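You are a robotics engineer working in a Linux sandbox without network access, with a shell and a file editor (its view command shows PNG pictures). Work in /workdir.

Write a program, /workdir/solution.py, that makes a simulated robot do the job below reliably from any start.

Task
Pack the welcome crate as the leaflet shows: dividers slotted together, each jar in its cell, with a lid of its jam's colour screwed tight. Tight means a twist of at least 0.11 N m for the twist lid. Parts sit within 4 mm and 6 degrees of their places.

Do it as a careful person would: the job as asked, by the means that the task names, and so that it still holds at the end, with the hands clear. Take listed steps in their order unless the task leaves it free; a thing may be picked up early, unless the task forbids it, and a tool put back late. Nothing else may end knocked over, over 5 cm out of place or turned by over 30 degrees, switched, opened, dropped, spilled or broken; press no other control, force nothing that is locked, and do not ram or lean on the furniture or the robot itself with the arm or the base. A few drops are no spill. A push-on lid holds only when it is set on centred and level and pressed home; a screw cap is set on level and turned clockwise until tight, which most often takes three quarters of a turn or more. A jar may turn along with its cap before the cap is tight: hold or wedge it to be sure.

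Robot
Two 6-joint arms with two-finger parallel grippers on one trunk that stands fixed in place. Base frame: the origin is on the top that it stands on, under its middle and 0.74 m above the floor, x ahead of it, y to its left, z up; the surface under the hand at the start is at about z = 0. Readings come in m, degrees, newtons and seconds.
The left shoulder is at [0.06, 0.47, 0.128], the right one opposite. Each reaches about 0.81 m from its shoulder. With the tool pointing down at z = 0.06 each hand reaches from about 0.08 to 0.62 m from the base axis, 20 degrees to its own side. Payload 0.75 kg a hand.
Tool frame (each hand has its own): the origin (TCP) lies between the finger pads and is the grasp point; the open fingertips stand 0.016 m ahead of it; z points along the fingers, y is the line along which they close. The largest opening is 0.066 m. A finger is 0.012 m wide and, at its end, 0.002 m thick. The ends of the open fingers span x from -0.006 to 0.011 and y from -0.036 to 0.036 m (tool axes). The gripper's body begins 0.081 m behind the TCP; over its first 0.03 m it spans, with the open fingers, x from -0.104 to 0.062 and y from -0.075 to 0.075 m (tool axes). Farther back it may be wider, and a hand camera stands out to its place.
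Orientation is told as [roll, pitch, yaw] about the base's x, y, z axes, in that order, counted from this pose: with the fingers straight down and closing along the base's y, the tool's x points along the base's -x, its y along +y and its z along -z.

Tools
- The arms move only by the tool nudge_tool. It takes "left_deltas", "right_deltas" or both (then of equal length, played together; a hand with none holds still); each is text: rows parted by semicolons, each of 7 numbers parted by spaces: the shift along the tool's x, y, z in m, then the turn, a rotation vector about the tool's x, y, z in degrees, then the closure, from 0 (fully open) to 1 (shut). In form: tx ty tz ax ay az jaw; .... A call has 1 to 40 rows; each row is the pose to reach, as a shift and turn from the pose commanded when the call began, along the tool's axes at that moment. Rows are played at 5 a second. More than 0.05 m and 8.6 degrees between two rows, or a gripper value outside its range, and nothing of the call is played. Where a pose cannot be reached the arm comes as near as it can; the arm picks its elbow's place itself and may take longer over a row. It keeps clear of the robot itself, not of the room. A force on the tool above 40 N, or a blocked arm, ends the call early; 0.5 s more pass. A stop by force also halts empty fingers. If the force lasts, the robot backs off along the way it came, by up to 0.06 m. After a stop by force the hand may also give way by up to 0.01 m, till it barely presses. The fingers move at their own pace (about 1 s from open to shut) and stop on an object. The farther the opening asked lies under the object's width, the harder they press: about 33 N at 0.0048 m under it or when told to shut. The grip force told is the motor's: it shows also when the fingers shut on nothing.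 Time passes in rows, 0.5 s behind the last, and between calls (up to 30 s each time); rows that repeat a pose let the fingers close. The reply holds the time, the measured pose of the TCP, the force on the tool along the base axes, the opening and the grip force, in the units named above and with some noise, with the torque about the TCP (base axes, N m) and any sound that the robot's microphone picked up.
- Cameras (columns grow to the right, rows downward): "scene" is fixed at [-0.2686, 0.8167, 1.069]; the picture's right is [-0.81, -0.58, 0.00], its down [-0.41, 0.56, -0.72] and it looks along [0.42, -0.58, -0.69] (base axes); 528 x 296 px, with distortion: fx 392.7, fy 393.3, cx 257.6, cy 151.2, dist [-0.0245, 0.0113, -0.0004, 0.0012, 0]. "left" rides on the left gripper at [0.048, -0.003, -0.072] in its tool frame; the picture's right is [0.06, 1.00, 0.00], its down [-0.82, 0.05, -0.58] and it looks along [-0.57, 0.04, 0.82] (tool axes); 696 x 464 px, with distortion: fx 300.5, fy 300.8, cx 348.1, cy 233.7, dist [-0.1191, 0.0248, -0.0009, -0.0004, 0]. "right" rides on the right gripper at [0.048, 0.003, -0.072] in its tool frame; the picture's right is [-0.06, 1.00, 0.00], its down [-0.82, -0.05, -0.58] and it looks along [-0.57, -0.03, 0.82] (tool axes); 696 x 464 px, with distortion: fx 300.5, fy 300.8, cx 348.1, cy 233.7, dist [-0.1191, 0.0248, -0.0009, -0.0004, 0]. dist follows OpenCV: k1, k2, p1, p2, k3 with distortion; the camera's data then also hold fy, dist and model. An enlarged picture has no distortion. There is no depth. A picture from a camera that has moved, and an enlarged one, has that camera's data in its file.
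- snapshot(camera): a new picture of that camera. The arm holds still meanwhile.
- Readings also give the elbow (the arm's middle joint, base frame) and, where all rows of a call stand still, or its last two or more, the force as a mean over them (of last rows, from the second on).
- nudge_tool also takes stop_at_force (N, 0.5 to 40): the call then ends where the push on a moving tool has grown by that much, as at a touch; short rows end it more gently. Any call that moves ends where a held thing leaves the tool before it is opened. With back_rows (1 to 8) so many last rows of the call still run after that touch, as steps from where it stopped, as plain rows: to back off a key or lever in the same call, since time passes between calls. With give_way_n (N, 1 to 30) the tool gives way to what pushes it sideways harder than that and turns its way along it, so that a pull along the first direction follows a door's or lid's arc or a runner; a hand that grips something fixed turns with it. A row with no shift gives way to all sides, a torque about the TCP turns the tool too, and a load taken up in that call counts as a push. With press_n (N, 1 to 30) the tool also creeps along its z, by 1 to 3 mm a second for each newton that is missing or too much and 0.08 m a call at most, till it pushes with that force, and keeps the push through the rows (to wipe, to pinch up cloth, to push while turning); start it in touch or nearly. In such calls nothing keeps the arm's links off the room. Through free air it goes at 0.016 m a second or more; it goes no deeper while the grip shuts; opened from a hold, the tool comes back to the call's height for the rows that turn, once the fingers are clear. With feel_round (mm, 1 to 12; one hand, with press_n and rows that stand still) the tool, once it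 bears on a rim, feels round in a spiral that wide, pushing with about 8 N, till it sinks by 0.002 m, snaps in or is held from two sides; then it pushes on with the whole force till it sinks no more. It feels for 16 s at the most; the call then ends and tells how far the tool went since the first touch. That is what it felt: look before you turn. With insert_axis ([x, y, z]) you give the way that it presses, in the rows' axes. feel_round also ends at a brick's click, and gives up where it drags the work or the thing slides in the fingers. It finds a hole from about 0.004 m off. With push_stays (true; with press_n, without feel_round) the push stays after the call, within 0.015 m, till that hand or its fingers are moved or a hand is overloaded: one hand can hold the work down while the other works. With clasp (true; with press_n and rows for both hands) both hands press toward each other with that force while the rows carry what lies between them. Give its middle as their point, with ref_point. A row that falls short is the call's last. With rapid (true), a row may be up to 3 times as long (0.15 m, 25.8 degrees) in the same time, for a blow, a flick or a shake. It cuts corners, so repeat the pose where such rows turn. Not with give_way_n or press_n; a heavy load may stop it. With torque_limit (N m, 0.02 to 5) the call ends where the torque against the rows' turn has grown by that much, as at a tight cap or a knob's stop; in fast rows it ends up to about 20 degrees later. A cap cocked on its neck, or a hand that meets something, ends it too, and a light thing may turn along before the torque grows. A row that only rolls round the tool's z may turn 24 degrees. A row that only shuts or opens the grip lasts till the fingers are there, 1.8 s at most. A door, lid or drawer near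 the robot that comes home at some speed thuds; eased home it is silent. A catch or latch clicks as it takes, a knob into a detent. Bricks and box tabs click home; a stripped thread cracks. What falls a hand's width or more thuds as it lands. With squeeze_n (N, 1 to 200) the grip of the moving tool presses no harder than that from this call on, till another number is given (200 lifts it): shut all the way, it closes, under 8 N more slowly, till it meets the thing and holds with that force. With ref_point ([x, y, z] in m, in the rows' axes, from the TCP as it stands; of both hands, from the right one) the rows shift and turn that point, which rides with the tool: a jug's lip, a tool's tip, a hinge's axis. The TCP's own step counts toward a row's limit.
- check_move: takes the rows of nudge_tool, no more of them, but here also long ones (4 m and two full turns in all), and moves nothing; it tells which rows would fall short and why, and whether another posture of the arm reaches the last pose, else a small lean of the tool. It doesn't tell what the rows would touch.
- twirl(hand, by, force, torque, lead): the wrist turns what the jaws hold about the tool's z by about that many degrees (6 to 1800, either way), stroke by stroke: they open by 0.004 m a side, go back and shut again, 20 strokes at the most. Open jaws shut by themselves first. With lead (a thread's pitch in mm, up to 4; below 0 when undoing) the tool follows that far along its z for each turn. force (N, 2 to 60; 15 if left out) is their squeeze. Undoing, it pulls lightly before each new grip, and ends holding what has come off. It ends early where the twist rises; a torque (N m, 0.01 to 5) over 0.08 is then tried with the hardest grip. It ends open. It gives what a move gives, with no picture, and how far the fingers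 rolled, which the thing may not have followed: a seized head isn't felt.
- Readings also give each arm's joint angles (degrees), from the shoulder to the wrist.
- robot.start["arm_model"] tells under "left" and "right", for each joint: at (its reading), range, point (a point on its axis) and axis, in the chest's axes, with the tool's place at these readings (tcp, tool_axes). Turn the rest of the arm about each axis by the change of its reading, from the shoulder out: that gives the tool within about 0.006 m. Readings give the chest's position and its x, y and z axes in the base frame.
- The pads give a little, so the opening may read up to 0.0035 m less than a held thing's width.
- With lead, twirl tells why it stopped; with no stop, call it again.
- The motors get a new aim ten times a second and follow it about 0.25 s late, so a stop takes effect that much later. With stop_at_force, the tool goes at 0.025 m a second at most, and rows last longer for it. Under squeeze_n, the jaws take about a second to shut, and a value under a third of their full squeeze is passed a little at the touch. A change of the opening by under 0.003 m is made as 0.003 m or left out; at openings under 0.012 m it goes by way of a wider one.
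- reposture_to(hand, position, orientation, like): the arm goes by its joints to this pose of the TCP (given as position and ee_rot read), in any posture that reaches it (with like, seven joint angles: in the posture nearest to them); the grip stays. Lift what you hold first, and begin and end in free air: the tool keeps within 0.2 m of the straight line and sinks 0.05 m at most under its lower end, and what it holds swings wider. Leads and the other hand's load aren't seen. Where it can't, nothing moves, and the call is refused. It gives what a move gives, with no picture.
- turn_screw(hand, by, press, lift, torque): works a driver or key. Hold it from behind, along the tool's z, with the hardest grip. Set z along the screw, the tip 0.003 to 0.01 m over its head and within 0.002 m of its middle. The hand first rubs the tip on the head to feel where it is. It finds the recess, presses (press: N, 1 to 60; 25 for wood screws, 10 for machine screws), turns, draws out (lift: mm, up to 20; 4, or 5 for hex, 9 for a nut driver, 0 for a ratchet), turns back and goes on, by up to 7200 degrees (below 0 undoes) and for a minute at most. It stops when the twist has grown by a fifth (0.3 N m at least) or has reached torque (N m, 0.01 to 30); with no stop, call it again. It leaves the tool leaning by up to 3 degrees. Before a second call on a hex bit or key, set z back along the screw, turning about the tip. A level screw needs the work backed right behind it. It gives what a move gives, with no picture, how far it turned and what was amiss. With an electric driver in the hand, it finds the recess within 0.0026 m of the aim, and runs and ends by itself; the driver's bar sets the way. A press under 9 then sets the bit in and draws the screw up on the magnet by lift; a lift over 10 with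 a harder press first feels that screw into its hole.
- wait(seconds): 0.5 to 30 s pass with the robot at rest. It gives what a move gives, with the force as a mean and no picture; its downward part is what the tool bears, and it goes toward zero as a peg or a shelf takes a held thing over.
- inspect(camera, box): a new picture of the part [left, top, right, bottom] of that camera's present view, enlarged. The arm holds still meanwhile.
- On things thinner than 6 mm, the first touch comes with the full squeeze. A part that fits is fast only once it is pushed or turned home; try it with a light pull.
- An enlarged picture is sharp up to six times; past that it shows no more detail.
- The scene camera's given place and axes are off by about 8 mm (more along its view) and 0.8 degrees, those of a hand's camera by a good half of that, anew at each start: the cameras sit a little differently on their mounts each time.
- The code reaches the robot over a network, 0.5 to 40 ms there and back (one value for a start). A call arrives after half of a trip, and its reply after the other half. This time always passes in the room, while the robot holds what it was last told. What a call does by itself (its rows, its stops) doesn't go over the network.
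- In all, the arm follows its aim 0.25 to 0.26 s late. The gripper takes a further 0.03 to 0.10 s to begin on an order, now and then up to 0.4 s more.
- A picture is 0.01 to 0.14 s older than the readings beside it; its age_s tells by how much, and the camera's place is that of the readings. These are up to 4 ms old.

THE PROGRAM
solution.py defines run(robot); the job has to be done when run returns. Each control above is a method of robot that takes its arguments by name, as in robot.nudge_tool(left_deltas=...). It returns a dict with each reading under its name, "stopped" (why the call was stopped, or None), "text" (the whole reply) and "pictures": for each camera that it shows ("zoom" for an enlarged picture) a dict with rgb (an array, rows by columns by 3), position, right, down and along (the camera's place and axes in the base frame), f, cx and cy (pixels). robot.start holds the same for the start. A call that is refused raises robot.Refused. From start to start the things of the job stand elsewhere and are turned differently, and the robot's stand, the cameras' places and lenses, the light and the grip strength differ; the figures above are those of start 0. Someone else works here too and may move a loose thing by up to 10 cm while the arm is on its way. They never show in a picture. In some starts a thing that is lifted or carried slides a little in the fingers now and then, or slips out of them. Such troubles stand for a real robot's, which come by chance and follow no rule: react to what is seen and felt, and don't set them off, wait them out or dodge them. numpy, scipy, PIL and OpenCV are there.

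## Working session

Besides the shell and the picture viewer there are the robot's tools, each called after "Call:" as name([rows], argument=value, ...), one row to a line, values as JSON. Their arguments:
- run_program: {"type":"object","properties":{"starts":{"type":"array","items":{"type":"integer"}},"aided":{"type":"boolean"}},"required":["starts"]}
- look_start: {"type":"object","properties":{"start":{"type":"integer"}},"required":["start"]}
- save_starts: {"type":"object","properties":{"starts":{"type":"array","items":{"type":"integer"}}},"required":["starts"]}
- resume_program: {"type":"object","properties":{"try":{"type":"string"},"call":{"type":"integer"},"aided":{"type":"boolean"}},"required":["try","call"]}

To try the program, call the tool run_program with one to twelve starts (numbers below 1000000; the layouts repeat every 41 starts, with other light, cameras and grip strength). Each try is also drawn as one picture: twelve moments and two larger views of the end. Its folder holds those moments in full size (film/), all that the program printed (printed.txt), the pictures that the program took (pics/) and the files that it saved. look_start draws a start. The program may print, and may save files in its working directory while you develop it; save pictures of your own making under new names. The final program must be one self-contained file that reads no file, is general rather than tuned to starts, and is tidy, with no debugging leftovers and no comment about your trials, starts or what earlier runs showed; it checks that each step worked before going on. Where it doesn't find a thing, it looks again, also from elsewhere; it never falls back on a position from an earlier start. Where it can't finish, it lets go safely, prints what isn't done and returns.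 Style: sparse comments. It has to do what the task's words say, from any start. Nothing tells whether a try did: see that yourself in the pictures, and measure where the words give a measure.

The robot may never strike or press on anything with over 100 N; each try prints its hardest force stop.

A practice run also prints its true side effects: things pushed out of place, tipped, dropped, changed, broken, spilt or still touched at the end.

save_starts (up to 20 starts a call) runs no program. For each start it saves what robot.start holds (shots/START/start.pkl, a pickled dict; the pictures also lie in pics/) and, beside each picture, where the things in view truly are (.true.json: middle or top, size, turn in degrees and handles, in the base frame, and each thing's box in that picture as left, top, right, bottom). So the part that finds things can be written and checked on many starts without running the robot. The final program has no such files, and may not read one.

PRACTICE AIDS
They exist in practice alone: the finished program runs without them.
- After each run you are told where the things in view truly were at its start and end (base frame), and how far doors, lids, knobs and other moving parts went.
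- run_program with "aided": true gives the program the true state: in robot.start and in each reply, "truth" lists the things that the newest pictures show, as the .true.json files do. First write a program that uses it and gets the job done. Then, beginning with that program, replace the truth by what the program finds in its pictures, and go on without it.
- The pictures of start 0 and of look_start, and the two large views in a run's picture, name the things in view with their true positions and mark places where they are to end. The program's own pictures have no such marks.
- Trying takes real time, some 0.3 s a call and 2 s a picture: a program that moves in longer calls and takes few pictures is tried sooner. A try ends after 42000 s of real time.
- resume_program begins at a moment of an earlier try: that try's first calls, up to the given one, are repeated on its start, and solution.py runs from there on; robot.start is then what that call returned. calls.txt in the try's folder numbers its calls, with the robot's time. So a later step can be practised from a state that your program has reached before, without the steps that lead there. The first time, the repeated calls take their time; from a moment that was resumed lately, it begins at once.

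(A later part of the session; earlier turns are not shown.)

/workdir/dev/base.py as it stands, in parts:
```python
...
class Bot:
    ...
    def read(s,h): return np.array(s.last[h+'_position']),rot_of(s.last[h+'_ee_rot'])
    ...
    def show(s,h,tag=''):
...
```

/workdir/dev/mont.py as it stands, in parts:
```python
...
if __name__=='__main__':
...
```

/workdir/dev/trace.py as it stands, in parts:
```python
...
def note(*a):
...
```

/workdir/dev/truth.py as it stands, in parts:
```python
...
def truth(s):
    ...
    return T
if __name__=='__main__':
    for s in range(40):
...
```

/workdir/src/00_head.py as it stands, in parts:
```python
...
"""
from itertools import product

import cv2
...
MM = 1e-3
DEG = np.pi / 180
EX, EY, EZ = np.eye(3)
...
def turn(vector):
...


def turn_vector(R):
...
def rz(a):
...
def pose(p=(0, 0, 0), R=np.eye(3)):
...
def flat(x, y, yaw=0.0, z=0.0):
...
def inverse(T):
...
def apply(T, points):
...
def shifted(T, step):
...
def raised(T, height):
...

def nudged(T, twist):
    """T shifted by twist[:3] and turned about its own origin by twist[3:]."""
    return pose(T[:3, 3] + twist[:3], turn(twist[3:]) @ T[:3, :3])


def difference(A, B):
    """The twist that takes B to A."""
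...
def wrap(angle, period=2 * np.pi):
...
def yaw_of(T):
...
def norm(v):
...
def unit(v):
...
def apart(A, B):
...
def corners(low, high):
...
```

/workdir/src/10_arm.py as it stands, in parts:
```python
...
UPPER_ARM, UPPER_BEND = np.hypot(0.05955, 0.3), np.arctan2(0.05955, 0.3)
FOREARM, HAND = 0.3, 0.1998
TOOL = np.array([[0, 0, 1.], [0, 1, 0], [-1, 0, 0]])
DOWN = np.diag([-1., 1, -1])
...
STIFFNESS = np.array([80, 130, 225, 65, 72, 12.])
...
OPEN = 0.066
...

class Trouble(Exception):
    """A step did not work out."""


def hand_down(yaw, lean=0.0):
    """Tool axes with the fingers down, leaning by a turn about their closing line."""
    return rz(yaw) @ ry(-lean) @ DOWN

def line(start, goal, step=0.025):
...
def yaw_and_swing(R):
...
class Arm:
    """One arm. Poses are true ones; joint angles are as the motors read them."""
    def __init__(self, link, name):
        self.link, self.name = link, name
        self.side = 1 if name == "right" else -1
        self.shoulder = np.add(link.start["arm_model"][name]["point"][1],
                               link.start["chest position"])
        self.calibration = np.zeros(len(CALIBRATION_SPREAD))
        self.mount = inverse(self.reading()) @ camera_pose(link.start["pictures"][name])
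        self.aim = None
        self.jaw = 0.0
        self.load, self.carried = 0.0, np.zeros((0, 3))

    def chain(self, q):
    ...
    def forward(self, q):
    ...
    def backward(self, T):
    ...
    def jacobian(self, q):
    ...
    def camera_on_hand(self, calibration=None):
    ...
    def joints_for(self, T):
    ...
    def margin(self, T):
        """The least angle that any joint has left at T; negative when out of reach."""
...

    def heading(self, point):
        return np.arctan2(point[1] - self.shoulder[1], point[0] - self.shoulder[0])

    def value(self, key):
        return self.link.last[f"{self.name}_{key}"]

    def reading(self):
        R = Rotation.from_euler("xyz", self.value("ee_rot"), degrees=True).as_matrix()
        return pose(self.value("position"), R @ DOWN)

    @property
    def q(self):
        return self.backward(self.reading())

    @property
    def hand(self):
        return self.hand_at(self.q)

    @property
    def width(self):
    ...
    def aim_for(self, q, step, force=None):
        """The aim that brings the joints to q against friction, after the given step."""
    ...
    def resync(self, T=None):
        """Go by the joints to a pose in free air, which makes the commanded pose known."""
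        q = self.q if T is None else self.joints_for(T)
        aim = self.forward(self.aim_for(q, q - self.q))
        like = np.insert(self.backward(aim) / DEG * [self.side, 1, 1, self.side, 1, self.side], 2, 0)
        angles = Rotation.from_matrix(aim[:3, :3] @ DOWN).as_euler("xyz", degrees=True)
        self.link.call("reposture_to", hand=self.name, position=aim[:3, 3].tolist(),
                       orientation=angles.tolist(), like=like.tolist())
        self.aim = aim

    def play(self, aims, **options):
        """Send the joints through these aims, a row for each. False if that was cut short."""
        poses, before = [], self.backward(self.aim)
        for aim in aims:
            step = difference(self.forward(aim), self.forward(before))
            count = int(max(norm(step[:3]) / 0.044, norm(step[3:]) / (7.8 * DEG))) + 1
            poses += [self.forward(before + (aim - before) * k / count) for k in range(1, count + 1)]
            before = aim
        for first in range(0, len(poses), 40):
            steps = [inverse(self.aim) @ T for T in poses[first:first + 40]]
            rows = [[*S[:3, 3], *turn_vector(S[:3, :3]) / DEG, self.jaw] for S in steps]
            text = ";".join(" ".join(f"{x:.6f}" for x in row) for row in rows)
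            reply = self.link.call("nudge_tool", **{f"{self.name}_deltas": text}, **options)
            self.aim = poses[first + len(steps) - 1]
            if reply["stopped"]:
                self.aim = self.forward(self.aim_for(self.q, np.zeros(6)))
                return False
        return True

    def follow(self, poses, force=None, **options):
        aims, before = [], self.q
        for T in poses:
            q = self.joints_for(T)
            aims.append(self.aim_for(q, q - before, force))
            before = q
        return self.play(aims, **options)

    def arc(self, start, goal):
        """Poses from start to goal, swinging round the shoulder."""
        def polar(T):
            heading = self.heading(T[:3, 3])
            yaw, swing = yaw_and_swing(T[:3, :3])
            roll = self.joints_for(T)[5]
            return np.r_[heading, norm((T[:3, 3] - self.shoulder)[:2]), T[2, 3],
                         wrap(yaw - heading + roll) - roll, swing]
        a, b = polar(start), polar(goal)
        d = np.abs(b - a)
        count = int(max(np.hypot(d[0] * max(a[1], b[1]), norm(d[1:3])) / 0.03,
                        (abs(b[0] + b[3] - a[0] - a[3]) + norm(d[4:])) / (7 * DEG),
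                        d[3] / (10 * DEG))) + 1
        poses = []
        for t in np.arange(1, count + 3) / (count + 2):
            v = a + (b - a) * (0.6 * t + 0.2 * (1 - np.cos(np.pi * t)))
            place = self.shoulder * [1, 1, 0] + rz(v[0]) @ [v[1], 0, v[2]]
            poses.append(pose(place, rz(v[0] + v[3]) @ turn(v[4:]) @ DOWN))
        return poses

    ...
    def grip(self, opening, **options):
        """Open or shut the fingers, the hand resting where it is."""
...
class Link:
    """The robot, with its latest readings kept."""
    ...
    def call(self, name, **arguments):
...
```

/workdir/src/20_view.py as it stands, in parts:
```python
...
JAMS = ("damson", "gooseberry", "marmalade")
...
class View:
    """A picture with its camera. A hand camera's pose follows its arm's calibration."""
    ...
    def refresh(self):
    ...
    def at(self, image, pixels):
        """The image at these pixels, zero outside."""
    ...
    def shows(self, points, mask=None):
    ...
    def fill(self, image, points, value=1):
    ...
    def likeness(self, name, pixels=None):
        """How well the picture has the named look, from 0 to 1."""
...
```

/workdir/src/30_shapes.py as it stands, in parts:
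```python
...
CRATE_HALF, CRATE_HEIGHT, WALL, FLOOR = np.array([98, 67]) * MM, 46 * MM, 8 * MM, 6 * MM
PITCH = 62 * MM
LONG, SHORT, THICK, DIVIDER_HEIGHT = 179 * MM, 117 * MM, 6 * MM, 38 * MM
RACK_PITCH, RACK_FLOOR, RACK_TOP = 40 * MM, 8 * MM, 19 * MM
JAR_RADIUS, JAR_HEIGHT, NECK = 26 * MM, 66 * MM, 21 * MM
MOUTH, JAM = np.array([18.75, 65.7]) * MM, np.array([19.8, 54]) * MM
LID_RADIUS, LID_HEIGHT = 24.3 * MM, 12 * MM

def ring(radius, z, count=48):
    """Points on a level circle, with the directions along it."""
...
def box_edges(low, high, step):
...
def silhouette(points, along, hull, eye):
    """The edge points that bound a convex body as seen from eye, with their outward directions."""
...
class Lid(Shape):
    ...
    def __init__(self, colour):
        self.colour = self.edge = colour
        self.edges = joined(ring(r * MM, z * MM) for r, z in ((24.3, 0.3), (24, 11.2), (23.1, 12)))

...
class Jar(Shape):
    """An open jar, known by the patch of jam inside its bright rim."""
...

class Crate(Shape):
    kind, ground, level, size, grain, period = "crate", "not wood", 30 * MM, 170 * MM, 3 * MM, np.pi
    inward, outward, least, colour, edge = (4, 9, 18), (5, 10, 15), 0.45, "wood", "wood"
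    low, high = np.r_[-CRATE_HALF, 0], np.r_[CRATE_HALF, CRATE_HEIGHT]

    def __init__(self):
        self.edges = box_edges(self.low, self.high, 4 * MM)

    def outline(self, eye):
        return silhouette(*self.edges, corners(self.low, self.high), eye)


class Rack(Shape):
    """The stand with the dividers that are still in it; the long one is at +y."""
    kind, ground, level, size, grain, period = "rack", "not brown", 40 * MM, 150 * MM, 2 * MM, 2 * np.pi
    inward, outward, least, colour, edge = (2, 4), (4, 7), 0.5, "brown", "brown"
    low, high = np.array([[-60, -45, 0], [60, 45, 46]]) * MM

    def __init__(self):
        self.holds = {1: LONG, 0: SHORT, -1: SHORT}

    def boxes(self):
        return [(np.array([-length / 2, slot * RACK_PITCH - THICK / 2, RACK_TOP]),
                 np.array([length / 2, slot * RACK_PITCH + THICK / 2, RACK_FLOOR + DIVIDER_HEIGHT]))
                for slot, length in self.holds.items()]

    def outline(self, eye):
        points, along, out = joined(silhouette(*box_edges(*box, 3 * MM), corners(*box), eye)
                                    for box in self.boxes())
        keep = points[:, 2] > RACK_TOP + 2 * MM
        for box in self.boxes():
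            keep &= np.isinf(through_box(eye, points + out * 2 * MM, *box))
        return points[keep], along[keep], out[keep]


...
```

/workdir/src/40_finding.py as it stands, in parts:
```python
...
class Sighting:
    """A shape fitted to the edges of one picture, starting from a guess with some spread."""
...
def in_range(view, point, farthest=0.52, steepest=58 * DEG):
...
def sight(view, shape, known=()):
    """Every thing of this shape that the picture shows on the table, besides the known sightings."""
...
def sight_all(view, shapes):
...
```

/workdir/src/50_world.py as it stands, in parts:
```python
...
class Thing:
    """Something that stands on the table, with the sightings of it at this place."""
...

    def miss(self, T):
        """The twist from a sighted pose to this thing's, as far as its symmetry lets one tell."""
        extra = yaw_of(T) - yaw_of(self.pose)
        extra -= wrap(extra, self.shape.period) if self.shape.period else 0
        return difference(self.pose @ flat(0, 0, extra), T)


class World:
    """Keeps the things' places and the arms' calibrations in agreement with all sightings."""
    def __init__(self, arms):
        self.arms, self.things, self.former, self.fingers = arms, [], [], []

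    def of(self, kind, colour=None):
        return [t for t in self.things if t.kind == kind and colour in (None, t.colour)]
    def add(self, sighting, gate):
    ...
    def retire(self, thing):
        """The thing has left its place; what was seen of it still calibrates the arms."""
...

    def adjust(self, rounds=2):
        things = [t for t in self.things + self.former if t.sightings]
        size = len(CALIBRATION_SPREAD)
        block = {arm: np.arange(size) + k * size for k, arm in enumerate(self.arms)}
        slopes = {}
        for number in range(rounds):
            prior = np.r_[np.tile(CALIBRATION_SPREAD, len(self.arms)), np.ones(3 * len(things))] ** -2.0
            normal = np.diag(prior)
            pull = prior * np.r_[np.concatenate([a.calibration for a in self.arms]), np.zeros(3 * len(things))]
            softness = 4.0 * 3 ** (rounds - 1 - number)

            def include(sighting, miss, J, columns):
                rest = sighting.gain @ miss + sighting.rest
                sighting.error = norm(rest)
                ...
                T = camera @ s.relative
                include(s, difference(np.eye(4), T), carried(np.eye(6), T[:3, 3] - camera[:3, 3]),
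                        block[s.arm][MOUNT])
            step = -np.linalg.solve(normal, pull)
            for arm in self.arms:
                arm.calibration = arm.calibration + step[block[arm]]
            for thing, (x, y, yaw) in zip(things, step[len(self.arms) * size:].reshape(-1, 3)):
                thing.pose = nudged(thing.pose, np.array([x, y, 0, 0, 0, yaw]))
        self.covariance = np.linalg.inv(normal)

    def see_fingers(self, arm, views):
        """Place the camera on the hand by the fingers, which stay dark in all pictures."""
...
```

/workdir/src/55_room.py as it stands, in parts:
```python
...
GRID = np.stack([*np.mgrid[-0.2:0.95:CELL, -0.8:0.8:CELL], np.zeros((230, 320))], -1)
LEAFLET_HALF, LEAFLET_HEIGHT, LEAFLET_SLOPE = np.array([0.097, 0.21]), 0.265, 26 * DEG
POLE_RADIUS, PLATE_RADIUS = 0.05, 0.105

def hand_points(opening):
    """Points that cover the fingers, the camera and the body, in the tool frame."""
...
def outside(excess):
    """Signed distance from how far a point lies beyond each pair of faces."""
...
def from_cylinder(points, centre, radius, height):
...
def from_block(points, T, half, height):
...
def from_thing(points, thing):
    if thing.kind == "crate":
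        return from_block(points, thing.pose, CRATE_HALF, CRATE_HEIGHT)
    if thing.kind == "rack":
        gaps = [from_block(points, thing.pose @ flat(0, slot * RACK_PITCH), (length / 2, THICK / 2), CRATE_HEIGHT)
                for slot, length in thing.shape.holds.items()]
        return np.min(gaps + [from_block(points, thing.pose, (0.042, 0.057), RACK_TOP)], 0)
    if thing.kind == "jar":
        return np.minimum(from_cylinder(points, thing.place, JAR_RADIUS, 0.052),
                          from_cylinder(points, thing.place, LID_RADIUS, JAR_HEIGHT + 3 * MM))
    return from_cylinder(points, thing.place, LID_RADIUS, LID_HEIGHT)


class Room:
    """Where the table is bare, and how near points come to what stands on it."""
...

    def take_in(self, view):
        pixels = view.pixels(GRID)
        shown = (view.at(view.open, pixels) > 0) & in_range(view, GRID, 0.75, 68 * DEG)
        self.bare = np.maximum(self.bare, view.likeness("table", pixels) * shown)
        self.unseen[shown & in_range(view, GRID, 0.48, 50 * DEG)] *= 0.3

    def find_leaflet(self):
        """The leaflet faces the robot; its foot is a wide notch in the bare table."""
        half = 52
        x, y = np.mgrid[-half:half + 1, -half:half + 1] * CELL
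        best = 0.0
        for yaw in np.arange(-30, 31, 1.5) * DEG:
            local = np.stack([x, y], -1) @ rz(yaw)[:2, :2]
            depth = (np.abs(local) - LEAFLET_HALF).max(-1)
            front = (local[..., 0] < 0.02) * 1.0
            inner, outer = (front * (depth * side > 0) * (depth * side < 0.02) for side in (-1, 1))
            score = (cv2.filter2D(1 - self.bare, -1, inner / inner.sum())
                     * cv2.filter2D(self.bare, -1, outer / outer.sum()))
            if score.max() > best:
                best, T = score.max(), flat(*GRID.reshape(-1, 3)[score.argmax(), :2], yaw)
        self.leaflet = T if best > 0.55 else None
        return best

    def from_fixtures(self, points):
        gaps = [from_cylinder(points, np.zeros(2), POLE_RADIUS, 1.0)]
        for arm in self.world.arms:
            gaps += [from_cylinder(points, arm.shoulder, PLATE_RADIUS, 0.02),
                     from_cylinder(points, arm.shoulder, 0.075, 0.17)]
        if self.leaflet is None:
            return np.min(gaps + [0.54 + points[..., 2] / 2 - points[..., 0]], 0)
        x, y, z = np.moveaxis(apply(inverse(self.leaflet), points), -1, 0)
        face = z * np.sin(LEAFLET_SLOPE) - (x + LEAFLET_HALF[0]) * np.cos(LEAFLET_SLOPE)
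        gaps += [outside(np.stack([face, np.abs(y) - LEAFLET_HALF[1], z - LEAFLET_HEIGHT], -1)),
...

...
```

```bash
cd /workdir; cp -r src /workdir/dev/src_old; python - <<'E'
def sub(f,a,b):
    s=open(f).read(); assert a in s,(f,a); open(f,'w').write(s.replace(a,b,1))
def between(f,a,b,new):
    s=open(f).read(); i=s.index(a); j=s.index(b,i) if b else len(s); open(f,'w').write(s[:i]+new+s[j:])
f='src/00_head.py'
sub(f,"from itertools import product\n","from copy import copy\nfrom itertools import permutations, product\n")
sub(f,'''def nudged(T, twist):''','''def backed(T, distance):
    return shifted(T, -T[:3, 2] * distance)


def nudged(T, twist):''')
f='src/10_arm.py'
sub(f,"FOREARM, HAND = 0.3, 0.1998\n","FOREARM, HAND, STRETCH = 0.3, 0.1998, 0.601\n")
sub(f,'''        self.aim = None
        self.jaw = 0.0
        self.load, self.carried = 0.0, np.zeros((0, 3))
''','''        self.aim, self.adrift = None, True
        self.jaw = 0.0
        self.empty()

    def empty(self):
        self.held_width, self.load, self.carried = 0.0, 0.0, np.zeros((0, 3))
''')
sub(f,'''    def heading(self, point):''','''    def slack(self, wrists):
        return STRETCH - norm(wrists - self.shoulder)

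    def heading(self, point):''')
sub(f,'''        self.aim = aim

''','''        self.aim, self.adrift = aim, False

''')
between(f,"    def play(self","    def follow(",'''    def rows(self, poses):
        steps = [inverse(self.aim) @ T for T in poses]
        rows = [[*S[:3, 3], *turn_vector(S[:3, :3]) / DEG, self.jaw] for S in steps]
        return {f"{self.name}_deltas": ";".join(" ".join(f"{x:.6f}" for x in row) for row in rows)}

    def may_follow(self, poses):
        """Whether the robot would let the hand go this way."""
        poses = [self.forward(self.joints_for(T)) for T in poses[::-1 - len(poses) // 40][::-1]]
        return "would fall short" not in self.link.call("check_move", **self.rows(poses))["text"]

    def play(self, aims, **options):
        """Send the joints through these aims, a row for each. False if that was cut short."""
        poses, before = [], self.backward(self.aim)
        for aim in aims:
            step = difference(self.forward(aim), self.forward(before))
            count = int(max(norm(step[:3]) / 0.044, norm(step[3:]) / (7.8 * DEG))) + 1
            poses += [self.forward(before + (aim - before) * k / count) for k in range(1, count + 1)]
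            before = aim
        for first in range(0, len(poses), 40):
            part = poses[first:first + 40]
            reply = self.link.call("nudge_tool", **self.rows(part), **options)
            cut_short = bool(reply["stopped"]) or "hand out of reach" in reply["text"]
            if cut_short:
                note("CUT", [l for l in reply["text"].split("\\n") if "stopped" in l or "of reach" in l], self.hand[:3, 3] * 1e3)  #D
            self.aim = self.forward(self.aim_for(self.q, np.zeros(6))) if cut_short else part[-1]
            self.adrift |= cut_short
            if self.width < self.held_width * 0.6:
                self.empty()
                raise Slipped("it slipped out of the fingers")
            if cut_short:
                return False
        return True

''')
sub(f,'''class Trouble(Exception):
    """A step did not work out."""
''','''class Trouble(Exception):
    """A step did not work out."""


class Slipped(Trouble):
    """What the hand held has left it."""
''')
sub(f,'''    def arc(self, start, goal):''','''    def press(self, poses, force):
        """Follow the poses while bearing down with this force, turning clockwise if at all."""
        aims = []
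        for q in map(self.joints_for, poses):
            step = np.linalg.solve(self.jacobian(q), [0, 0, -2 * MM, 0, 0, -DEG])
            aims.append(self.aim_for(q, step, -EZ * force))
        return self.play(aims)

    def twist(self):
        """The clockwise torque of the wrist, from its reading and from how far it trails."""
        lag = self.backward(self.aim)[5] - self.q[5]
        return (self.value("ft_torque")[2] + lag * STIFFNESS[5]) / 2

    def arc(self, start, goal):''')
f='src/20_view.py'
sub(f,'''    @property
    def eye(self):''','''    def moved_to(self, hand):
        """The same camera on a hand at another pose, to tell what it would show."""
        view = copy(self)
        view.camera = hand @ self.arm.camera_on_hand()
        return view

    @property
    def eye(self):''')
f='src/30_shapes.py'
sub(f,"LID_RADIUS, LID_HEIGHT = 24.3 * MM, 12 * MM","LID_RADIUS, LID_HEIGHT = 24.5 * MM, 12 * MM")
sub(f,"((24.3, 0.3), (24, 11.2), (23.1, 12))","((24.55, 0.3), (24.3, 11.2), (23.4, 12))")
sub(f,'''        self.edges = box_edges(self.low, self.high, 4 * MM)
''','''        self.edges = box_edges(self.low, self.high, 4 * MM)
        self.dividers, self.jars, self.lids = [], [], []
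''')
sub(f,'''class Crate(Shape):
''','''class Crate(Shape):
    """The crate, with the places in it that have their divider, jar and lid."""
''')
sub(f,'''class Rack(Shape):''','''class Divider(Shape):
    kind, colour, edge, period = "divider", "brown", "brown", np.pi

    def __init__(self, length):
        self.length = length
        self.low = np.array([-length / 2, -THICK / 2, 0])
        self.high = np.array([length / 2, THICK / 2, DIVIDER_HEIGHT])

    def outline(self, eye):
        return silhouette(*box_edges(self.low, self.high, 1.2 * MM), corners(self.low, self.high), eye)


class Rack(Shape):''')
f='src/50_world.py'
sub(f,'''        self.arms, self.things, self.former, self.fingers = arms, [], [], []
''','''        self.arms, self.things, self.former, self.fingers = arms, [], [], []
        self.slopes = {}
''')
sub(f,'''    def adjust(self, rounds=2):''','''    def move(self, thing, T):
        self.former.append(copy(thing))
        thing.pose, thing.sightings = T, []

    def adjust(self, rounds=2):''')
sub(f,"        slopes = {}\n        for number","        slopes = self.slopes\n        for number")
sub(f,"        self.covariance = np.linalg.inv(normal)\n","")
sub(f,'''    def miss(self, T):''','''    def like(self, T):
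        """A sighted pose, set level and turned to this thing's side of its symmetry."""
        return flat(*T[:2, 3], yaw_of(self.pose) - self.miss(T)[5])

    def miss(self, T):''')
f='src/55_room.py'
sub(f,"POLE_RADIUS, PLATE_RADIUS = 0.05, 0.105","POLE_RADIUS, PLATE_RADIUS, BASE_RADIUS = 0.05, 0.1, 0.06")
sub(f,'''        return from_block(points, thing.pose, CRATE_HALF, CRATE_HEIGHT)
''','''        gaps = [from_cylinder(points, apply(thing.pose, (*cell, 0)), JAR_RADIUS, FLOOR + JAR_HEIGHT + 4 * MM)
                for cell in thing.shape.jars]
        return np.min(gaps + [from_block(points, thing.pose, CRATE_HALF, CRATE_HEIGHT)], 0)
''')
between(f,"    def take_in(self, view):","    def find_leaflet",'''    def take_in(self, view):
        pixels = view.pixels(GRID)
        shown = (view.at(view.clear, pixels) > 0) & in_range(view, GRID, 0.75, 68 * DEG)
        self.bare = np.maximum(self.bare, view.likeness("table", pixels) * shown)
        self.unseen[shown & in_range(view, GRID, *WELL_SEEN)] *= 0.3

    def forget(self, place, radius, urgency):
        near = norm(GRID[..., :2] - place[:2]) < radius
        self.bare[near], self.unseen[near] = 0, urgency

    def worth_a_look(self):
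        """For each spot in reach, how much reason there is to search it."""
        stretch = np.min([norm(GRID - arm.shoulder * [1, 1, 0]) for arm in self.world.arms], 0)
        free = (stretch < 0.75) & (GRID[..., 0] > 0) & (self.gaps(GRID + EZ * 5 * MM) > 0.012)
        return self.unseen * free * cv2.blur(1 - self.bare, (5, 5)) ** 2

''')
sub(f,"POLE_RADIUS, PLATE","WELL_SEEN = 0.48, 50 * DEG\nPOLE_RADIUS, PLATE")
sub(f,"        return best\n\n    def from_fixtures","\n    def from_fixtures")
between(f,"    def from_fixtures",None,'''    def from_robot(self, points):
        gaps = [from_cylinder(points, np.zeros(2), POLE_RADIUS, 1.0)]
        for arm in self.world.arms:
            gaps += [from_cylinder(points, arm.shoulder, PLATE_RADIUS, 0.02),
                     from_cylinder(points, arm.shoulder, BASE_RADIUS, 0.17)]
        return np.min(gaps, 0)

    def from_leaflet(self, points):
        if self.leaflet is None:
            return 0.54 + points[..., 2] / 2 - points[..., 0]
        x, y, z = np.moveaxis(apply(inverse(self.leaflet), points), -1, 0)
        face = z * np.sin(LEAFLET_SLOPE) - (x + LEAFLET_HALF[0]) * np.cos(LEAFLET_SLOPE)
        wedge = outside(np.stack([face, np.abs(y) - LEAFLET_HALF[1], z - LEAFLET_HEIGHT], -1))
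        return np.minimum(wedge, LEAFLET_HALF[0] + 0.03 - x) - 8 * MM

    def gaps(self, points, ignore=()):
        """Each point's distance from everything but the table, true up to a hand's breadth."""
        low, high = (pick(points.reshape(-1, 3), 0)[:2] for pick in (np.min, np.max))
        near = [t for t in self.world.things if t not in ignore
                and norm(np.clip(t.place[:2], low, high) - t.place[:2]) < t.shape.size + 0.08]
        return np.min([self.from_robot(points), self.from_leaflet(points)]
                      + [from_thing(points, t) for t in near], 0)
''')
E
cat > src/60_worker.py <<'E'


# ---------------------------------------------------------------- moving and looking

TRAVEL_HEIGHT, OVERVIEW_HEIGHT = 0.175, 0.2
# Postures of the right arm, mirrored for the left: heading, reach, roll, lean, height.
PARK = (10, .28, 0, 0, .26)
SURVEY = ((10, .25, -110, 0, .28), (20, .33, -45, 12, .3), (45, .36, 0, 8, .3), (60, .36, 35, 0, .26),
          (45, .38, 80, 0, .3), (45, .3, 150, 0, .3))
SEARCH = list(product(range(-45, 91, 15), (.24, .36, .48), range(-150, 151, 50), (0, 18), (.25,)))
NEARBY = np.array([8 * MM, 8 * MM, 1 * MM, 0.2 * DEG, 0.2 * DEG, 4 * DEG])


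def posture(arm, heading, reach, roll, lean, height):
    place = arm.shoulder * [1, 1, 0] + rz(arm.side * heading * DEG) @ [reach, 0, height]
    return pose(place, hand_down(arm.side * (heading + roll) * DEG, lean * DEG))


def within_reach(arm, T):
    """T, drawn toward the shoulder as far as it takes to reach it."""
    inward = -rz(arm.heading(T[:3, 3]))[:, 0]
    for step in np.arange(0, 0.25, 0.003):
        if arm.slack(backed(T, HAND)[:3, 3] + inward * step) > 2 * MM:
            return shifted(T, inward * step)
    return T


def rising(arm, T, height):
    return [within_reach(arm, P) for P in line(T, raised(T, max(height, 0)), 0.02)]


class Worker:
    """Moves one hand at a time over the table and keeps track of what its camera sees."""

    def __init__(self, robot):
        self.link = Link(robot)
        self.arms = [Arm(self.link, name) for name in ("left", "right")]
        self.world = World(self.arms)
        self.room = Room(self.world)
        self.contents, self.stock = Crate(), Rack()
        self.parked, self.sample_view = set(), {}

    @property
    def crate(self):
        return self.only("crate")

    def only(self, kind):
        if not self.world.of(kind):
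            raise Trouble(f"the {kind} is not in sight")
        return max(self.world.of(kind), key=lambda t: len(t.sightings))

    def shapes(self):
        shapes = [self.contents] + [kind(jam) for kind in (Jar, Lid) for jam in JAMS]
        return shapes + [self.stock] * bool(self.stock.holds)

    def gap(self, poses, points, ignore=()):
        return self.room.gaps(np.concatenate([apply(T, points) for T in poses]), ignore).min()

    def route(self, arm, goal):
        """A way to goal: up, across clear of everything, and down."""
        start = arm.hand
        if apart(start, goal) < 0.012 and norm(difference(goal, start)[3:]) < 8 * DEG:
            return line(start, goal)
        up, down = (rising(arm, T, TRAVEL_HEIGHT - T[2, 3]) for T in (start, goal))
        first, last = up[-1], down[-1]
        points = np.r_[hand_points(arm.width), arm.carried]

        def inner(T):
            place = arm.shoulder * [1, 1, 0] + rz(arm.heading(T[:3, 3])) @ [0.3, 0, 0.22]
            return pose(place, T[:3, :3] if len(arm.carried) else hand_down(yaw_and_swing(T[:3, :3])[0]))

        needed = min(0.025, self.gap([first, last], points) - 2 * MM)
        for stops in ([first, last], [first, inner(first), last], [first, inner(last), last],
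                      [first, inner(first), inner(last), last]):
            across = [within_reach(arm, T) for a, b in zip(stops, stops[1:]) for T in arm.arc(a, b)]
            if min(map(arm.margin, across)) > -DEG and self.gap(across, points) > needed:
                break
        return up + across + down[-2::-1] + [goal]

    def make_way_for(self, arm):
        for other in self.arms:
            if other is not arm:
                self.park(other)

    def travel(self, arm, goal):
        self.make_way_for(arm)
        self.parked.discard(arm)
        self.go(arm, goal)

    def go(self, arm, goal):
        for _ in range(3):
            if arm.adrift:
                arm.follow(rising(arm, arm.hand, 0.16 - arm.hand[2, 3]))
                arm.resync()
            if arm.follow(self.route(arm, goal)) and norm(difference(goal, arm.hand)[:3]) < 0.012:
                return
            arm.adrift = True
        raise Trouble(f"the {arm.name} arm could not get to {np.round(goal[:3, 3], 2)}")

    def park(self, arm):
        if arm not in self.parked:
            self.go(arm, posture(arm, *PARK))
            arm.resync()
            self.parked.add(arm)

    def picture(self, arm):
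        """A picture taken with the arm at rest."""
        for _ in range(4):
            before = arm.hand
            self.link.call("wait", seconds=0.5)
            if norm(difference(arm.hand, before) * [1, 1, 1, .2, .2, .2]) < 0.5 * MM:
                break
        return View(self.link.call("snapshot", camera=arm.name)["pictures"][arm.name], arm)

    def survey(self):
        views = []
        for arm in self.arms:
            arm.resync()
            self.park(arm)
        for arm in self.arms:
            for entry in SURVEY:
                self.travel(arm, posture(arm, *entry))
                views.append(self.picture(arm))
            self.sample_view[arm] = views[-1]
            if not self.world.see_fingers(arm, views[-len(SURVEY):]):
                print(f"The {arm.name} camera shows its fingers badly.")
        self.world.adjust()
        for gate, rounds in ((0.065, 5), (0.025, 4)):
            self.world.things, self.world.slopes = [], {}
            for view in views:
                view.refresh()
                for sighting in sight_all(view, self.shapes()):
                    self.world.add(sighting, gate)
            self.world.adjust(rounds)
        for view in views:
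            view.refresh()
            self.room.take_in(view)
        self.room.find_leaflet()

    def search(self, satisfied):
        """Look where the table is least known, until satisfied."""
        for number in range(24):
            if satisfied():
                return
            if number == 12:
                self.room.forget(np.zeros(2), np.inf, 1)
            worth = cv2.blur(self.room.worth_a_look(), (3, 3))[::3, ::3]
            spots, worth = GRID[::3, ::3][worth > 1e-3] + EZ * 0.02, worth[worth > 1e-3]
            options = []
            for arm, entry in product(self.arms, SEARCH) if len(spots) else ():
                T = posture(arm, *entry)
                if arm.margin(T) > 3 * DEG:
                    view = self.sample_view[arm].moved_to(T)
                    options.append((worth[view.shows(spots) & in_range(view, spots, *WELL_SEEN)].sum(), arm, T))
            for _, arm, T in sorted(options, key=lambda option: -option[0]):
                if self.gap([T], hand_points(OPEN)) > 0.04:
                    arm.jaw = 0.0
                    self.travel(arm, T)
                    self.notice(self.picture(arm))
                    note("search", arm.name, T[:3, 3], _)  #D
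                    break

    def notice(self, view, apart_from=None):
        """Take in the jars and lids that the picture shows, and forget those that are gone."""
        self.room.take_in(view)
        shapes = [shape for shape in self.shapes() if not (shape.period and self.world.of(shape.kind))]
        for sighting in sight_all(view, shapes):
            place = sighting.pose[:3, 3]
            if (view.shows([place + EZ * sighting.shape.level], view.clear)[0]
                    and self.room.from_leaflet(place) > -0.01
                    and all(from_thing(place, crate) > 0 for crate in self.world.of("crate"))
                    and (apart_from is None or apart(sighting.pose, apart_from.pose) > 0.02)):
                self.world.add(sighting, 0.015)
        for thing in self.world.things[:]:
            spots = apply(thing.pose, ring(0.012, thing.shape.level, 12)[0])
            if (not thing.shape.period and thing is not apart_from and in_range(view, thing.place, *WELL_SEEN)
                    and view.shows(spots, view.clear).all()
                    and view.likeness("table", view.pixels(spots)).min() > 0.8):
                self.lose(thing)
        self.world.adjust(1)

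    def lose(self, thing):
        note("LOST", thing.kind, thing.colour, thing.place)  #D
        self.world.retire(thing)
        self.room.forget(thing.place, 0.15, 30)

    def unhidden(self, view, thing):
        """The part of the picture in which nothing known stands before the thing."""
        mask = view.clear.copy()
        jars = [t.pose for t in self.world.of("jar") if t is not thing]
        if thing.kind == "crate":
            jars += [thing.pose @ flat(*cell, 0, FLOOR) for cell in self.contents.jars]
        for T in jars if thing.shape.period else ():
            outline = apply(T, np.r_[ring(0.029, 0.04, 16)[0], ring(0.029, 0.07, 16)[0]])
            if ((outline - view.eye) @ view.camera[:3, 2]).min() > 0.02:
                view.fill(mask, outline, 0)
        return mask

    def measure(self, view, thing, guess=None):
        """Where the picture shows a known thing, or None."""
        guess = thing.pose if guess is None else guess
        clear = self.unhidden(view, thing)
        sighting = Sighting(view, thing.shape, guess, NEARBY, 9 * MM, clear=clear)
        if sighting.agrees < 0.65:
            note("poor fit", thing.kind, sighting.agrees, sighting.seen)  #D
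            others = [t for t in self.world.of(thing.kind) if t is not thing]
            found = [s.pose for s in sight(view, thing.shape) if apart(s.pose, guess) < 0.14
                     and all(apart(s.pose, t.pose) > 0.02 for t in others)]
            if not found:
                return None
            guess = thing.like(min(found, key=lambda T: apart(T, guess)))
            sighting = Sighting(view, thing.shape, guess, NEARBY, 4 * MM, clear=clear)
            if sighting.agrees < 0.65:
                return None
        miss = thing.miss(sighting.pose)
        note("measure", thing.kind, "%.2f %.2f" % (sighting.agrees, sighting.seen), miss[:3] * 1e3, miss[5] / DEG, "doubt", sighting.doubt[[0, 1, 5]] * [1e3, 1e3, 57])  #D
        if norm(miss[:2]) > 5 * MM or abs(miss[5]) > 2 * DEG:
            self.world.move(thing, thing.like(sighting.pose))
        thing.sightings.append(sighting)
        self.world.adjust(1)
        view.refresh()
        return thing.like(view.camera @ sighting.relative)

    def overview_poses(self, arm, thing):
        """Poses that put a whole end or side of the thing at the top of the picture, best first."""
        swing = turn(yaw_and_swing(arm.hand[:3, :3])[1]) if len(arm.carried) else np.eye(3)
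        options = []
        for quarter in range(4):
            yaw = yaw_of(thing.pose) + quarter * np.pi / 2
            R = rz(yaw) @ swing @ DOWN
            edge = thing.place - rz(yaw)[:, 0] * thing.shape.high[quarter % 2] + EZ * thing.shape.level
            spot = edge - R @ [0.042, 0, 0]
            wanted = pose(spot + R[:, 2] * (OVERVIEW_HEIGHT - spot[2]) / R[2, 2], R)
            T = within_reach(arm, wanted)
            if arm.margin(T) > 0 and self.gap([T], np.r_[hand_points(arm.width), arm.carried]) > 0.02:
                options.append((apart(T, wanted) * 25 + abs(arm.joints_for(T)[5]) / 2 - quarter % 2, T))
        return [T for _, T in sorted(options, key=lambda option: option[0])]

    def overview(self, arm, thing):
        """Look at the whole thing from above: the picture and where it shows the thing."""
        for _ in range(2):
            before = thing.pose
            for T in self.overview_poses(arm, thing)[:3]:
                self.travel(arm, T)
                view = self.picture(arm)
                found = self.measure(view, thing)
                if found is not None:
                    break
            else:
                self.lose(thing)
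                raise Trouble(f"the {thing.kind} is no longer where it was")
            if apart(found, before) < 0.03:
                break
        return view, found
E
python - <<'E'
import sys; sys.path.insert(0,'/workdir/dev')
from lib import *
print('ok')
E
```

```text
ok
```

```bash
cd /workdir; cat > src/65_plan.py <<'E'


# ---------------------------------------------------------------- choosing grasps and places

CELLS = {jam: [(column * PITCH, side * PITCH / 2) for side in (1, -1)] for column, jam in zip((-1, 0, 1), JAMS)}
DIVIDER_PLACES = ((LONG, flat(0, 0, 0, FLOOR)), (SHORT, flat(-PITCH / 2, 0, np.pi / 2, FLOOR)),
                  (SHORT, flat(PITCH / 2, 0, np.pi / 2, FLOOR)))
PINCH = 12 * MM
YAWS = np.arange(0, 360, 15) * DEG
RELAY_COST = 9


class Grasp:
    """A way to take a thing: the arm, and its hand's pose in the thing's frame."""

    def __init__(self, arm, point, yaw, lean, opening, pad=2 * MM):
        R = hand_down(yaw, lean * DEG)
        self.arm, self.lean, self.opening = arm, lean, opening
        self.local = pose(point - R @ [pad, 0, PINCH], R)
        self.cost = abs(lean) / 5


def in_slot(slot):
    return flat(0, slot * RACK_PITCH, 0, RACK_FLOOR)


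def bulk(shape):
    """Points that cover a thing, in its own frame."""
    if shape.period:
        return np.r_[corners(shape.low, shape.high), box_edges(shape.low, shape.high, 0.012)[0]]
    return np.r_[ring(JAR_RADIUS, 0, 16)[0], ring(JAR_RADIUS, shape.high[2], 16)[0]]


def wrist_over(point, height):
    return np.asarray(point) * [1, 1, 0] + EZ * (height + HAND)


def strain(slack):
    """The cost of working with so little of the arm's reach to spare."""
    return 1000 * (slack < 4 * MM) + 3 * np.clip(1 - slack / 0.04, 0, 1)


class Planner(Worker):
    """Chooses among the ways to take, carry and set down things."""

    hold = None

    def free_arms(self):
        return [arm for arm in self.arms if not arm.held_width]

    def rate(self, arm, T, points, ignore, rise):
        """The cost of having the hand at T and rising from there; inf if it cannot."""
        margin = min(arm.margin(T), arm.margin(raised(T, rise)))
        if margin < DEG or apply(T, points)[:, 2].min() < -0.5 * MM:
            return np.inf
        gap = self.gap([T, raised(T, 0.03)], points, ignore)
        if gap < 1.5 * MM:
            return np.inf
        return max(12 - gap / MM, 0) + max(2 - margin / (10 * DEG), 0) + abs(arm.joints_for(T)[5]) / 2

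    def allowed(self, arm, poses):
        """Near the robot's own body, ask it whether the hand may go through these poses."""
        points = np.concatenate([apply(T, hand_points(OPEN)) for T in poses])
        if self.room.from_robot(points).min() > 0.05:
            return True
        self.make_way_for(arm)
        return arm.may_follow(self.route(arm, poses[0]) + poses)

    def rated(self, grasps, T, thing, rise):
        for grasp in grasps:
            grasp.cost += self.rate(grasp.arm, T @ grasp.local, hand_points(grasp.opening), [thing], rise)
        return sorted((g for g in grasps if np.isfinite(g.cost)), key=lambda g: g.cost)

    def divider_grasps(self, slot):
        rack, grasps = self.only("rack"), []
        for arm, yaw, lean, side in product(self.free_arms(), (0, np.pi), (0, 10, -10, 20, -20), (1, -1)):
            for along in (0, 0.048) if self.stock.holds[slot] == LONG else (0.029 if lean else 0.022,):
                grasps.append(Grasp(arm, np.array([side * along, 0, 0.018 + abs(lean) * 0.12 * MM]), yaw, lean, 0.026))
                grasps[-1].cost += along * 80
        return self.rated(grasps, rack.pose @ in_slot(slot), rack, 0.045)

    def round_grasps(self, thing):
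        height, pad, leans = (0.0615, 2 * MM, 30) if thing.kind == "jar" else (0.0095, 0.5 * MM, 40)
        grasps = [Grasp(arm, EZ * height, yaw, lean, 0.062, pad)
                  for arm, yaw, lean in product(self.free_arms(), YAWS, range(-leans, leans + 1, 10))]
        return self.rated(grasps, thing.pose, thing, 0.025)

    def placements(self, grasp, shape, T, ignore, rise):
        """The poses for a held thing at T that its symmetry allows, best first."""
        points = np.r_[hand_points(0.054 if not shape.period else 0.022), apply(inverse(grasp.local), bulk(shape))]
        poses = [T @ flat(0, 0, yaw) for yaw in ((0, np.pi) if shape.period else YAWS)]
        costs = [self.rate(grasp.arm, raised(P @ grasp.local, 3 * MM), points, ignore, rise) for P in poses]
        return [poses[k] for k in np.argsort(costs) if np.isfinite(costs[k])]

    def placement(self, grasp, shape, T, ignore, rise):
        for P in self.placements(grasp, shape, T, ignore, rise)[:6]:
            if self.allowed(grasp.arm, [raised(P @ grasp.local, rise), P @ grasp.local]):
                return P
        raise Trouble(f"the {grasp.arm.name} arm cannot get the {shape.kind} to its place")

    def free_rolls(self, arm, point):
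        """The widest range of the wrist's roll that is clear with the hand upright at point."""
        rolls = np.arange(-156, 157, 12) * DEG
        points = hand_points(0.054)
        free = [np.isfinite(self.rate(arm, T, points, self.world.of("crate"), 0.018))
                and self.room.from_robot(apply(T, points)).min() > 0.012
                for T in (rolled_to(arm, point, roll) for roll in rolls)]
        edges = np.flatnonzero(np.diff(np.r_[0, free, 0])).reshape(-1, 2)
        first, last = max(edges, key=lambda edge: edge[1] - edge[0], default=(0, 1))
        return rolls[first], rolls[last - 1]

    def goes_straight(self, grasp, shape, cell):
        """Whether a jar or lid taken this way can be brought to its cell without a new grip."""
        T = self.crate.pose @ flat(*cell, 0, FLOOR)
        if shape.kind == "jar":
            return bool(self.placements(grasp, shape, T, [self.crate], 0.05))
        return not grasp.lean and np.diff(self.free_rolls(grasp.arm, T[:3, 3] + EZ * 0.083))[0] > 60 * DEG

    def spare_place(self, grasp, shape, takers, ignore=()):
        """A roomy spot of bare table for a held thing, from which one of the takers can have it."""
        spots = GRID[::2, ::2][cv2.blur(self.room.bare, (15, 15))[::2, ::2] > 0.7]
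        room = self.room.gaps(spots + EZ * 0.01, ignore)
        body = np.minimum(self.room.from_robot(spots + EZ * 0.1), self.room.from_leaflet(spots + EZ * 0.1))
        spare = np.max([arm.slack(wrist_over(spots, shape.high[2] + 0.04)) for arm in takers], 0)
        own = grasp.arm.slack(wrist_over(spots, shape.high[2] + 0.04)) + abs(grasp.lean) * 3 * MM
        cost = (strain(spare) + strain(own) + np.maximum(0.075 - room, 0) * 200 + np.maximum(0.12 - body, 0) * 100
                + norm(spots - self.crate.place) * 5 + 1000 * (room < 0.042))
        for k in np.argsort(cost)[:40:4]:
            if cost[k] < 1000 and self.placements(grasp, shape, flat(*spots[k, :2]), ignore, 0.025):
                return flat(*spots[k, :2]), cost[k]
        return None, np.inf

    def takers(self, cell):
        wrist = wrist_over(apply(self.crate.pose, (*cell, 0)), 0.105)
        best = max(arm.slack(wrist) for arm in self.arms)
        return [arm for arm in self.arms if arm.slack(wrist) >= min(best, 0.015)]

    def plan_round(self, thing, cell):
        """The best grasp of a jar or lid, and whether it has to be handed on over the table."""
        detours, options = {}, []
        for grasp in self.round_grasps(thing):
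            key = grasp.arm, grasp.lean
            if key not in detours:
                detours[key] = 0 if self.goes_straight(grasp, thing.shape, cell) else (
                    RELAY_COST + self.spare_place(grasp, thing.shape, self.takers(cell), [thing])[1])
            options.append((grasp.cost + detours[key], grasp, detours[key] > 0))
        for cost, grasp, relay in sorted(options, key=lambda option: option[0])[:30]:
            T = thing.pose @ grasp.local
            if np.isfinite(cost) and self.allowed(grasp.arm, [backed(T, 0.06), T]):
                return grasp, relay
        raise Trouble(f"no hand can get at the {thing.colour} {thing.kind}")

    def pairing_costs(self, crates, kind, jam):
        """For each way to share out these things to their cells, its cost at each pose of the crate."""
        cells = [cell for cell in CELLS[jam] if cell not in getattr(self.contents, kind + "s")]
        things = (self.world.of(kind, jam) + [None] * 2)[:max(len(cells), len(self.world.of(kind, jam)))]
        lean = 0.05 * (kind == "jar")

        def cost(thing, cell):
            wrists = wrist_over(crates[:, :3] @ (*cell, 0, 1), 0.11 + lean / 2)
            return np.min([strain(arm.slack(wrists) + lean) + RELAY_COST * (
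                thing is not None and arm.slack(wrist_over(thing.place, 0.05 + lean)) + lean < 0)
                for arm in self.arms], 0)

        return {pairs: sum((cost(*pair) for pair in pairs), np.zeros(len(crates)))
                for pairs in (tuple(zip(order, cells)) for order in permutations(things))}

    def staging_costs(self, crates):
        """What the rest of the job would cost with the crate at each of these poses."""
        total = 4 * np.clip(np.sin(np.arctan2(crates[:, 1, 0], crates[:, 0, 0])) * 4, 0, 1)
        for kind, jam in product(("jar", "lid"), JAMS):
            total = total + np.min(list(self.pairing_costs(crates, kind, jam).values()), 0)
        for cell in (cell for cells in CELLS.values() for cell in cells if cell not in self.contents.lids):
            from_pole = norm((crates[:, :2] @ (*cell, 0, 1)))
            total = total + 1000 * (from_pole < 0.14) + np.clip(0.19 - from_pole, 0, 1) * 400
        choices = [[self.hold]] if self.hold and self.hold.shape.kind == "divider" else []
        choices += [self.divider_grasps(slot) for slot in sorted(self.stock.holds, reverse=True)]
        for grasps, (_, place) in zip(choices, DIVIDER_PLACES[len(self.contents.dividers):]):
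            wrists = [(g, backed(raised(place @ flat(0, 0, yaw) @ g.local, 0.075), HAND)[:, 3])
                      for g in grasps for yaw in (0, np.pi)]
            if wrists:
                total = total + np.min([g.cost + strain(g.arm.slack(crates[:, :3] @ w)) for g, w in wrists], 0)
        return total

    def wall_grasps(self):
        walls = [((x, np.sign(y) * (CRATE_HALF[1] - WALL / 2)), 0, (x, y)) for x, y in sum(CELLS.values(), [])]
        walls += [((np.sign(x) * (CRATE_HALF[0] - WALL / 2), y), np.pi / 2, (x, y)) for _, _, (x, y) in walls if x]
        grasps = [Grasp(arm, np.r_[point, 0.028], yaw + flip, lean, 0.03)
                  for arm, (point, yaw, cell), flip, lean in product(self.free_arms(), walls, (0, np.pi), (0, 15, -15))
                  if cell not in self.contents.jars]
        for grasp in grasps:
            grasp.cost += norm(grasp.local[:2, 3]) * 40
        return self.rated(grasps, self.crate.pose, self.crate, 0.03)

    def plan_drag(self):
        """A grasp and a way to slide the crate to a better place, or None if it is best left."""
        crate = self.crate
        shifts = np.array(list(product(*[np.arange(-0.2, 0.201, 0.01)] * 2, np.arange(-90, 91, 15) * DEG)))
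        crates = np.array([flat(*crate.place[:2] + shift[:2], yaw_of(crate.pose) + shift[2]) for shift in shifts])
        costs = self.staging_costs(np.r_[crates, [crate.pose]])
        costs, staying = costs[:-1] + 12 + 40 * norm(shifts[:, :2]) + 3 * np.abs(shifts[:, 2]), costs[-1]
        outline = bulk(crate.shape)
        needed = min(0.02, self.gap([crate.pose], outline, [crate]) - 3 * MM)
        grasps = self.wall_grasps()
        for k in np.argsort(costs)[:np.sum(costs < staying)]:
            if self.gap([crates[k]], outline, [crate]) < needed:
                continue
            way = line(crate.pose, crates[k], 0.008)
            if self.gap(way, outline, [crate]) < needed / 2:
                continue
            for grasp in grasps:
                hands = [T @ grasp.local for T in way]
                if (all(grasp.arm.margin(T) > 2 * DEG for T in [raised(hands[-1], 0.03)] + hands)
                        and self.gap(hands, hand_points(grasp.opening), [crate]) > 0.01
                        and self.allowed(grasp.arm, [crate.pose @ grasp.local] + hands)):
                    return grasp, crates[k]
        return None


def rolled_to(arm, point, roll):
    """The upright hand at point, with about this roll of the wrist."""
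    return pose(point, hand_down(arm.heading(point) - roll))
E
cat > dev/p2.py <<'E'
from lib import *
import time
os.chdir('/workdir')
from truth import truth
def note(*a): pass
import lib; lib.note=note
class R:
    def __init__(s,st): s.start=st
def fake(s):
    w=Planner(R(start(s))); T=truth(s); w.allowed=lambda *a:True
    k=0
    for t in T:
        P=flat(*t['centre'][:2],t['yaw']*DEG)
        if 'crate' in t['name']: w.world.things.append(Thing(w.contents,P))
        elif 'jar' in t['name']: w.world.things.append(Thing(Jar([j for j in JAMS if j in t['name']][0]),P))
        elif 'lid' in t['name']: w.world.things.append(Thing(Lid(JAMS[k%3]),P)); k+=1
        elif 'long' in t['name']:
            S=np.mean([u['centre'][:2] for u in T if 'short' in u['name']],0); d=unit(np.subtract(t['centre'][:2],S)); w.world.things.append(Thing(w.stock,flat(*(t['centre'][:2]-d*.04),np.arctan2(d[1],d[0])-np.pi/2)))
        elif 'leaflet' in t['name']: w.room.leaflet=flat(*t['centre'][:2],wrap(t['yaw']*DEG+np.pi/2,np.pi)) if t['size'][0]>.3 else flat(*t['centre'][:2],wrap(t['yaw']*DEG,np.pi))
    w.room.bare[:]=(GRID[...,0]>0.05)&(np.abs(GRID[...,1])<.6)&(GRID[...,0]<.72)
    if w.room.leaflet is None: w.room.leaflet=flat(.66,.05)
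    return w,T
if __name__=='__main__':
  for s in (map(int,sys.argv[1:]) if sys.argv[1:] else range(40)):
    t0=time.time(); w,T=fake(s); c=w.crate
    two=np.array([c.pose,c.pose@flat(0,0,np.pi)]); k=w.staging_costs(two); c.pose=two[k.argmin()]
    p=w.plan_drag(); o=f'{s} stay {k.min():.0f}'
    if p: o+=f' drag {p[0].arm.name} l{p[0].lean} {np.round((p[1][:2,3]-c.place[:2])*100)} {wrap(yaw_of(p[1])-yaw_of(c.pose))/DEG:.0f}° -> {w.staging_costs(p[1][None])[0]:.0f} at {p[1][:2,3].round(2)}'; c.pose=p[1]
    o+=' div'
    for slot,(L,P) in zip((1,0,-1),DIVIDER_PLACES):
        g=[g for g in w.divider_grasps(slot) if w.placements(g,Divider(L),c.pose@P,[c],.065)]
        o+=f' {g[0].arm.name[0]}{g[0].lean}/{g[0].local[0,3]*1e3:.0f}' if g else ' NONE'
    for kind in('jar','lid'):
        o+=' '+kind
        for jam in JAMS:
            pc=w.pairing_costs(c.pose[None],kind,jam)
            for t,cell in min(pc,key=lambda k:pc[k][0]):
                if t is None: o+=' ?'; continue
                try: g,r=w.plan_round(t,cell); o+=f' {g.arm.name[0]}{g.lean or ""}{"R"*int(r)}'
                except Trouble: o+=f' NONE{t.place[:2].round(2)}'
                w.world.retire(t); getattr(w.contents,kind+'s').append(cell)
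    print(o,'%.0fs'%(time.time()-t0),flush=True)
E
cd dev; python - <<'E'
import os; os.chdir('/workdir')
import sys; sys.path.insert(0,'dev')
from truth import truth
print([t for t in truth(0) if not any(k in t['name'] for k in('jar','lid','divider','crate'))])
E
timeout 500 python p2.py 0 1 2 3
```

```text
[]
0 stay 26 drag left l0 [-8.  2.] 0° -> 7 at [ 0.23 -0.03] div r0/-2 r0/-24 r0/-24 jar l l l l l-10 l-10 lid r r r l-10R r r 12s
1 stay 20 div r0/-2 r0/-24 r0/-24 jar l l l l l-20 l20 lid l r r r r r 14s
2 stay 31 div r0/-2 r0/-24 r0/-24 jar r r-20 l-10 l-20 l l lid r r r r r rR 13s
3 stay 1047 drag right l0 [-12.   6.] -15° -> 12 at [ 0.32 -0.06] div r0/-2 r0/-24 r0/-24 jar r l l-20 l r l-10 lid r r r r r r 13s
```

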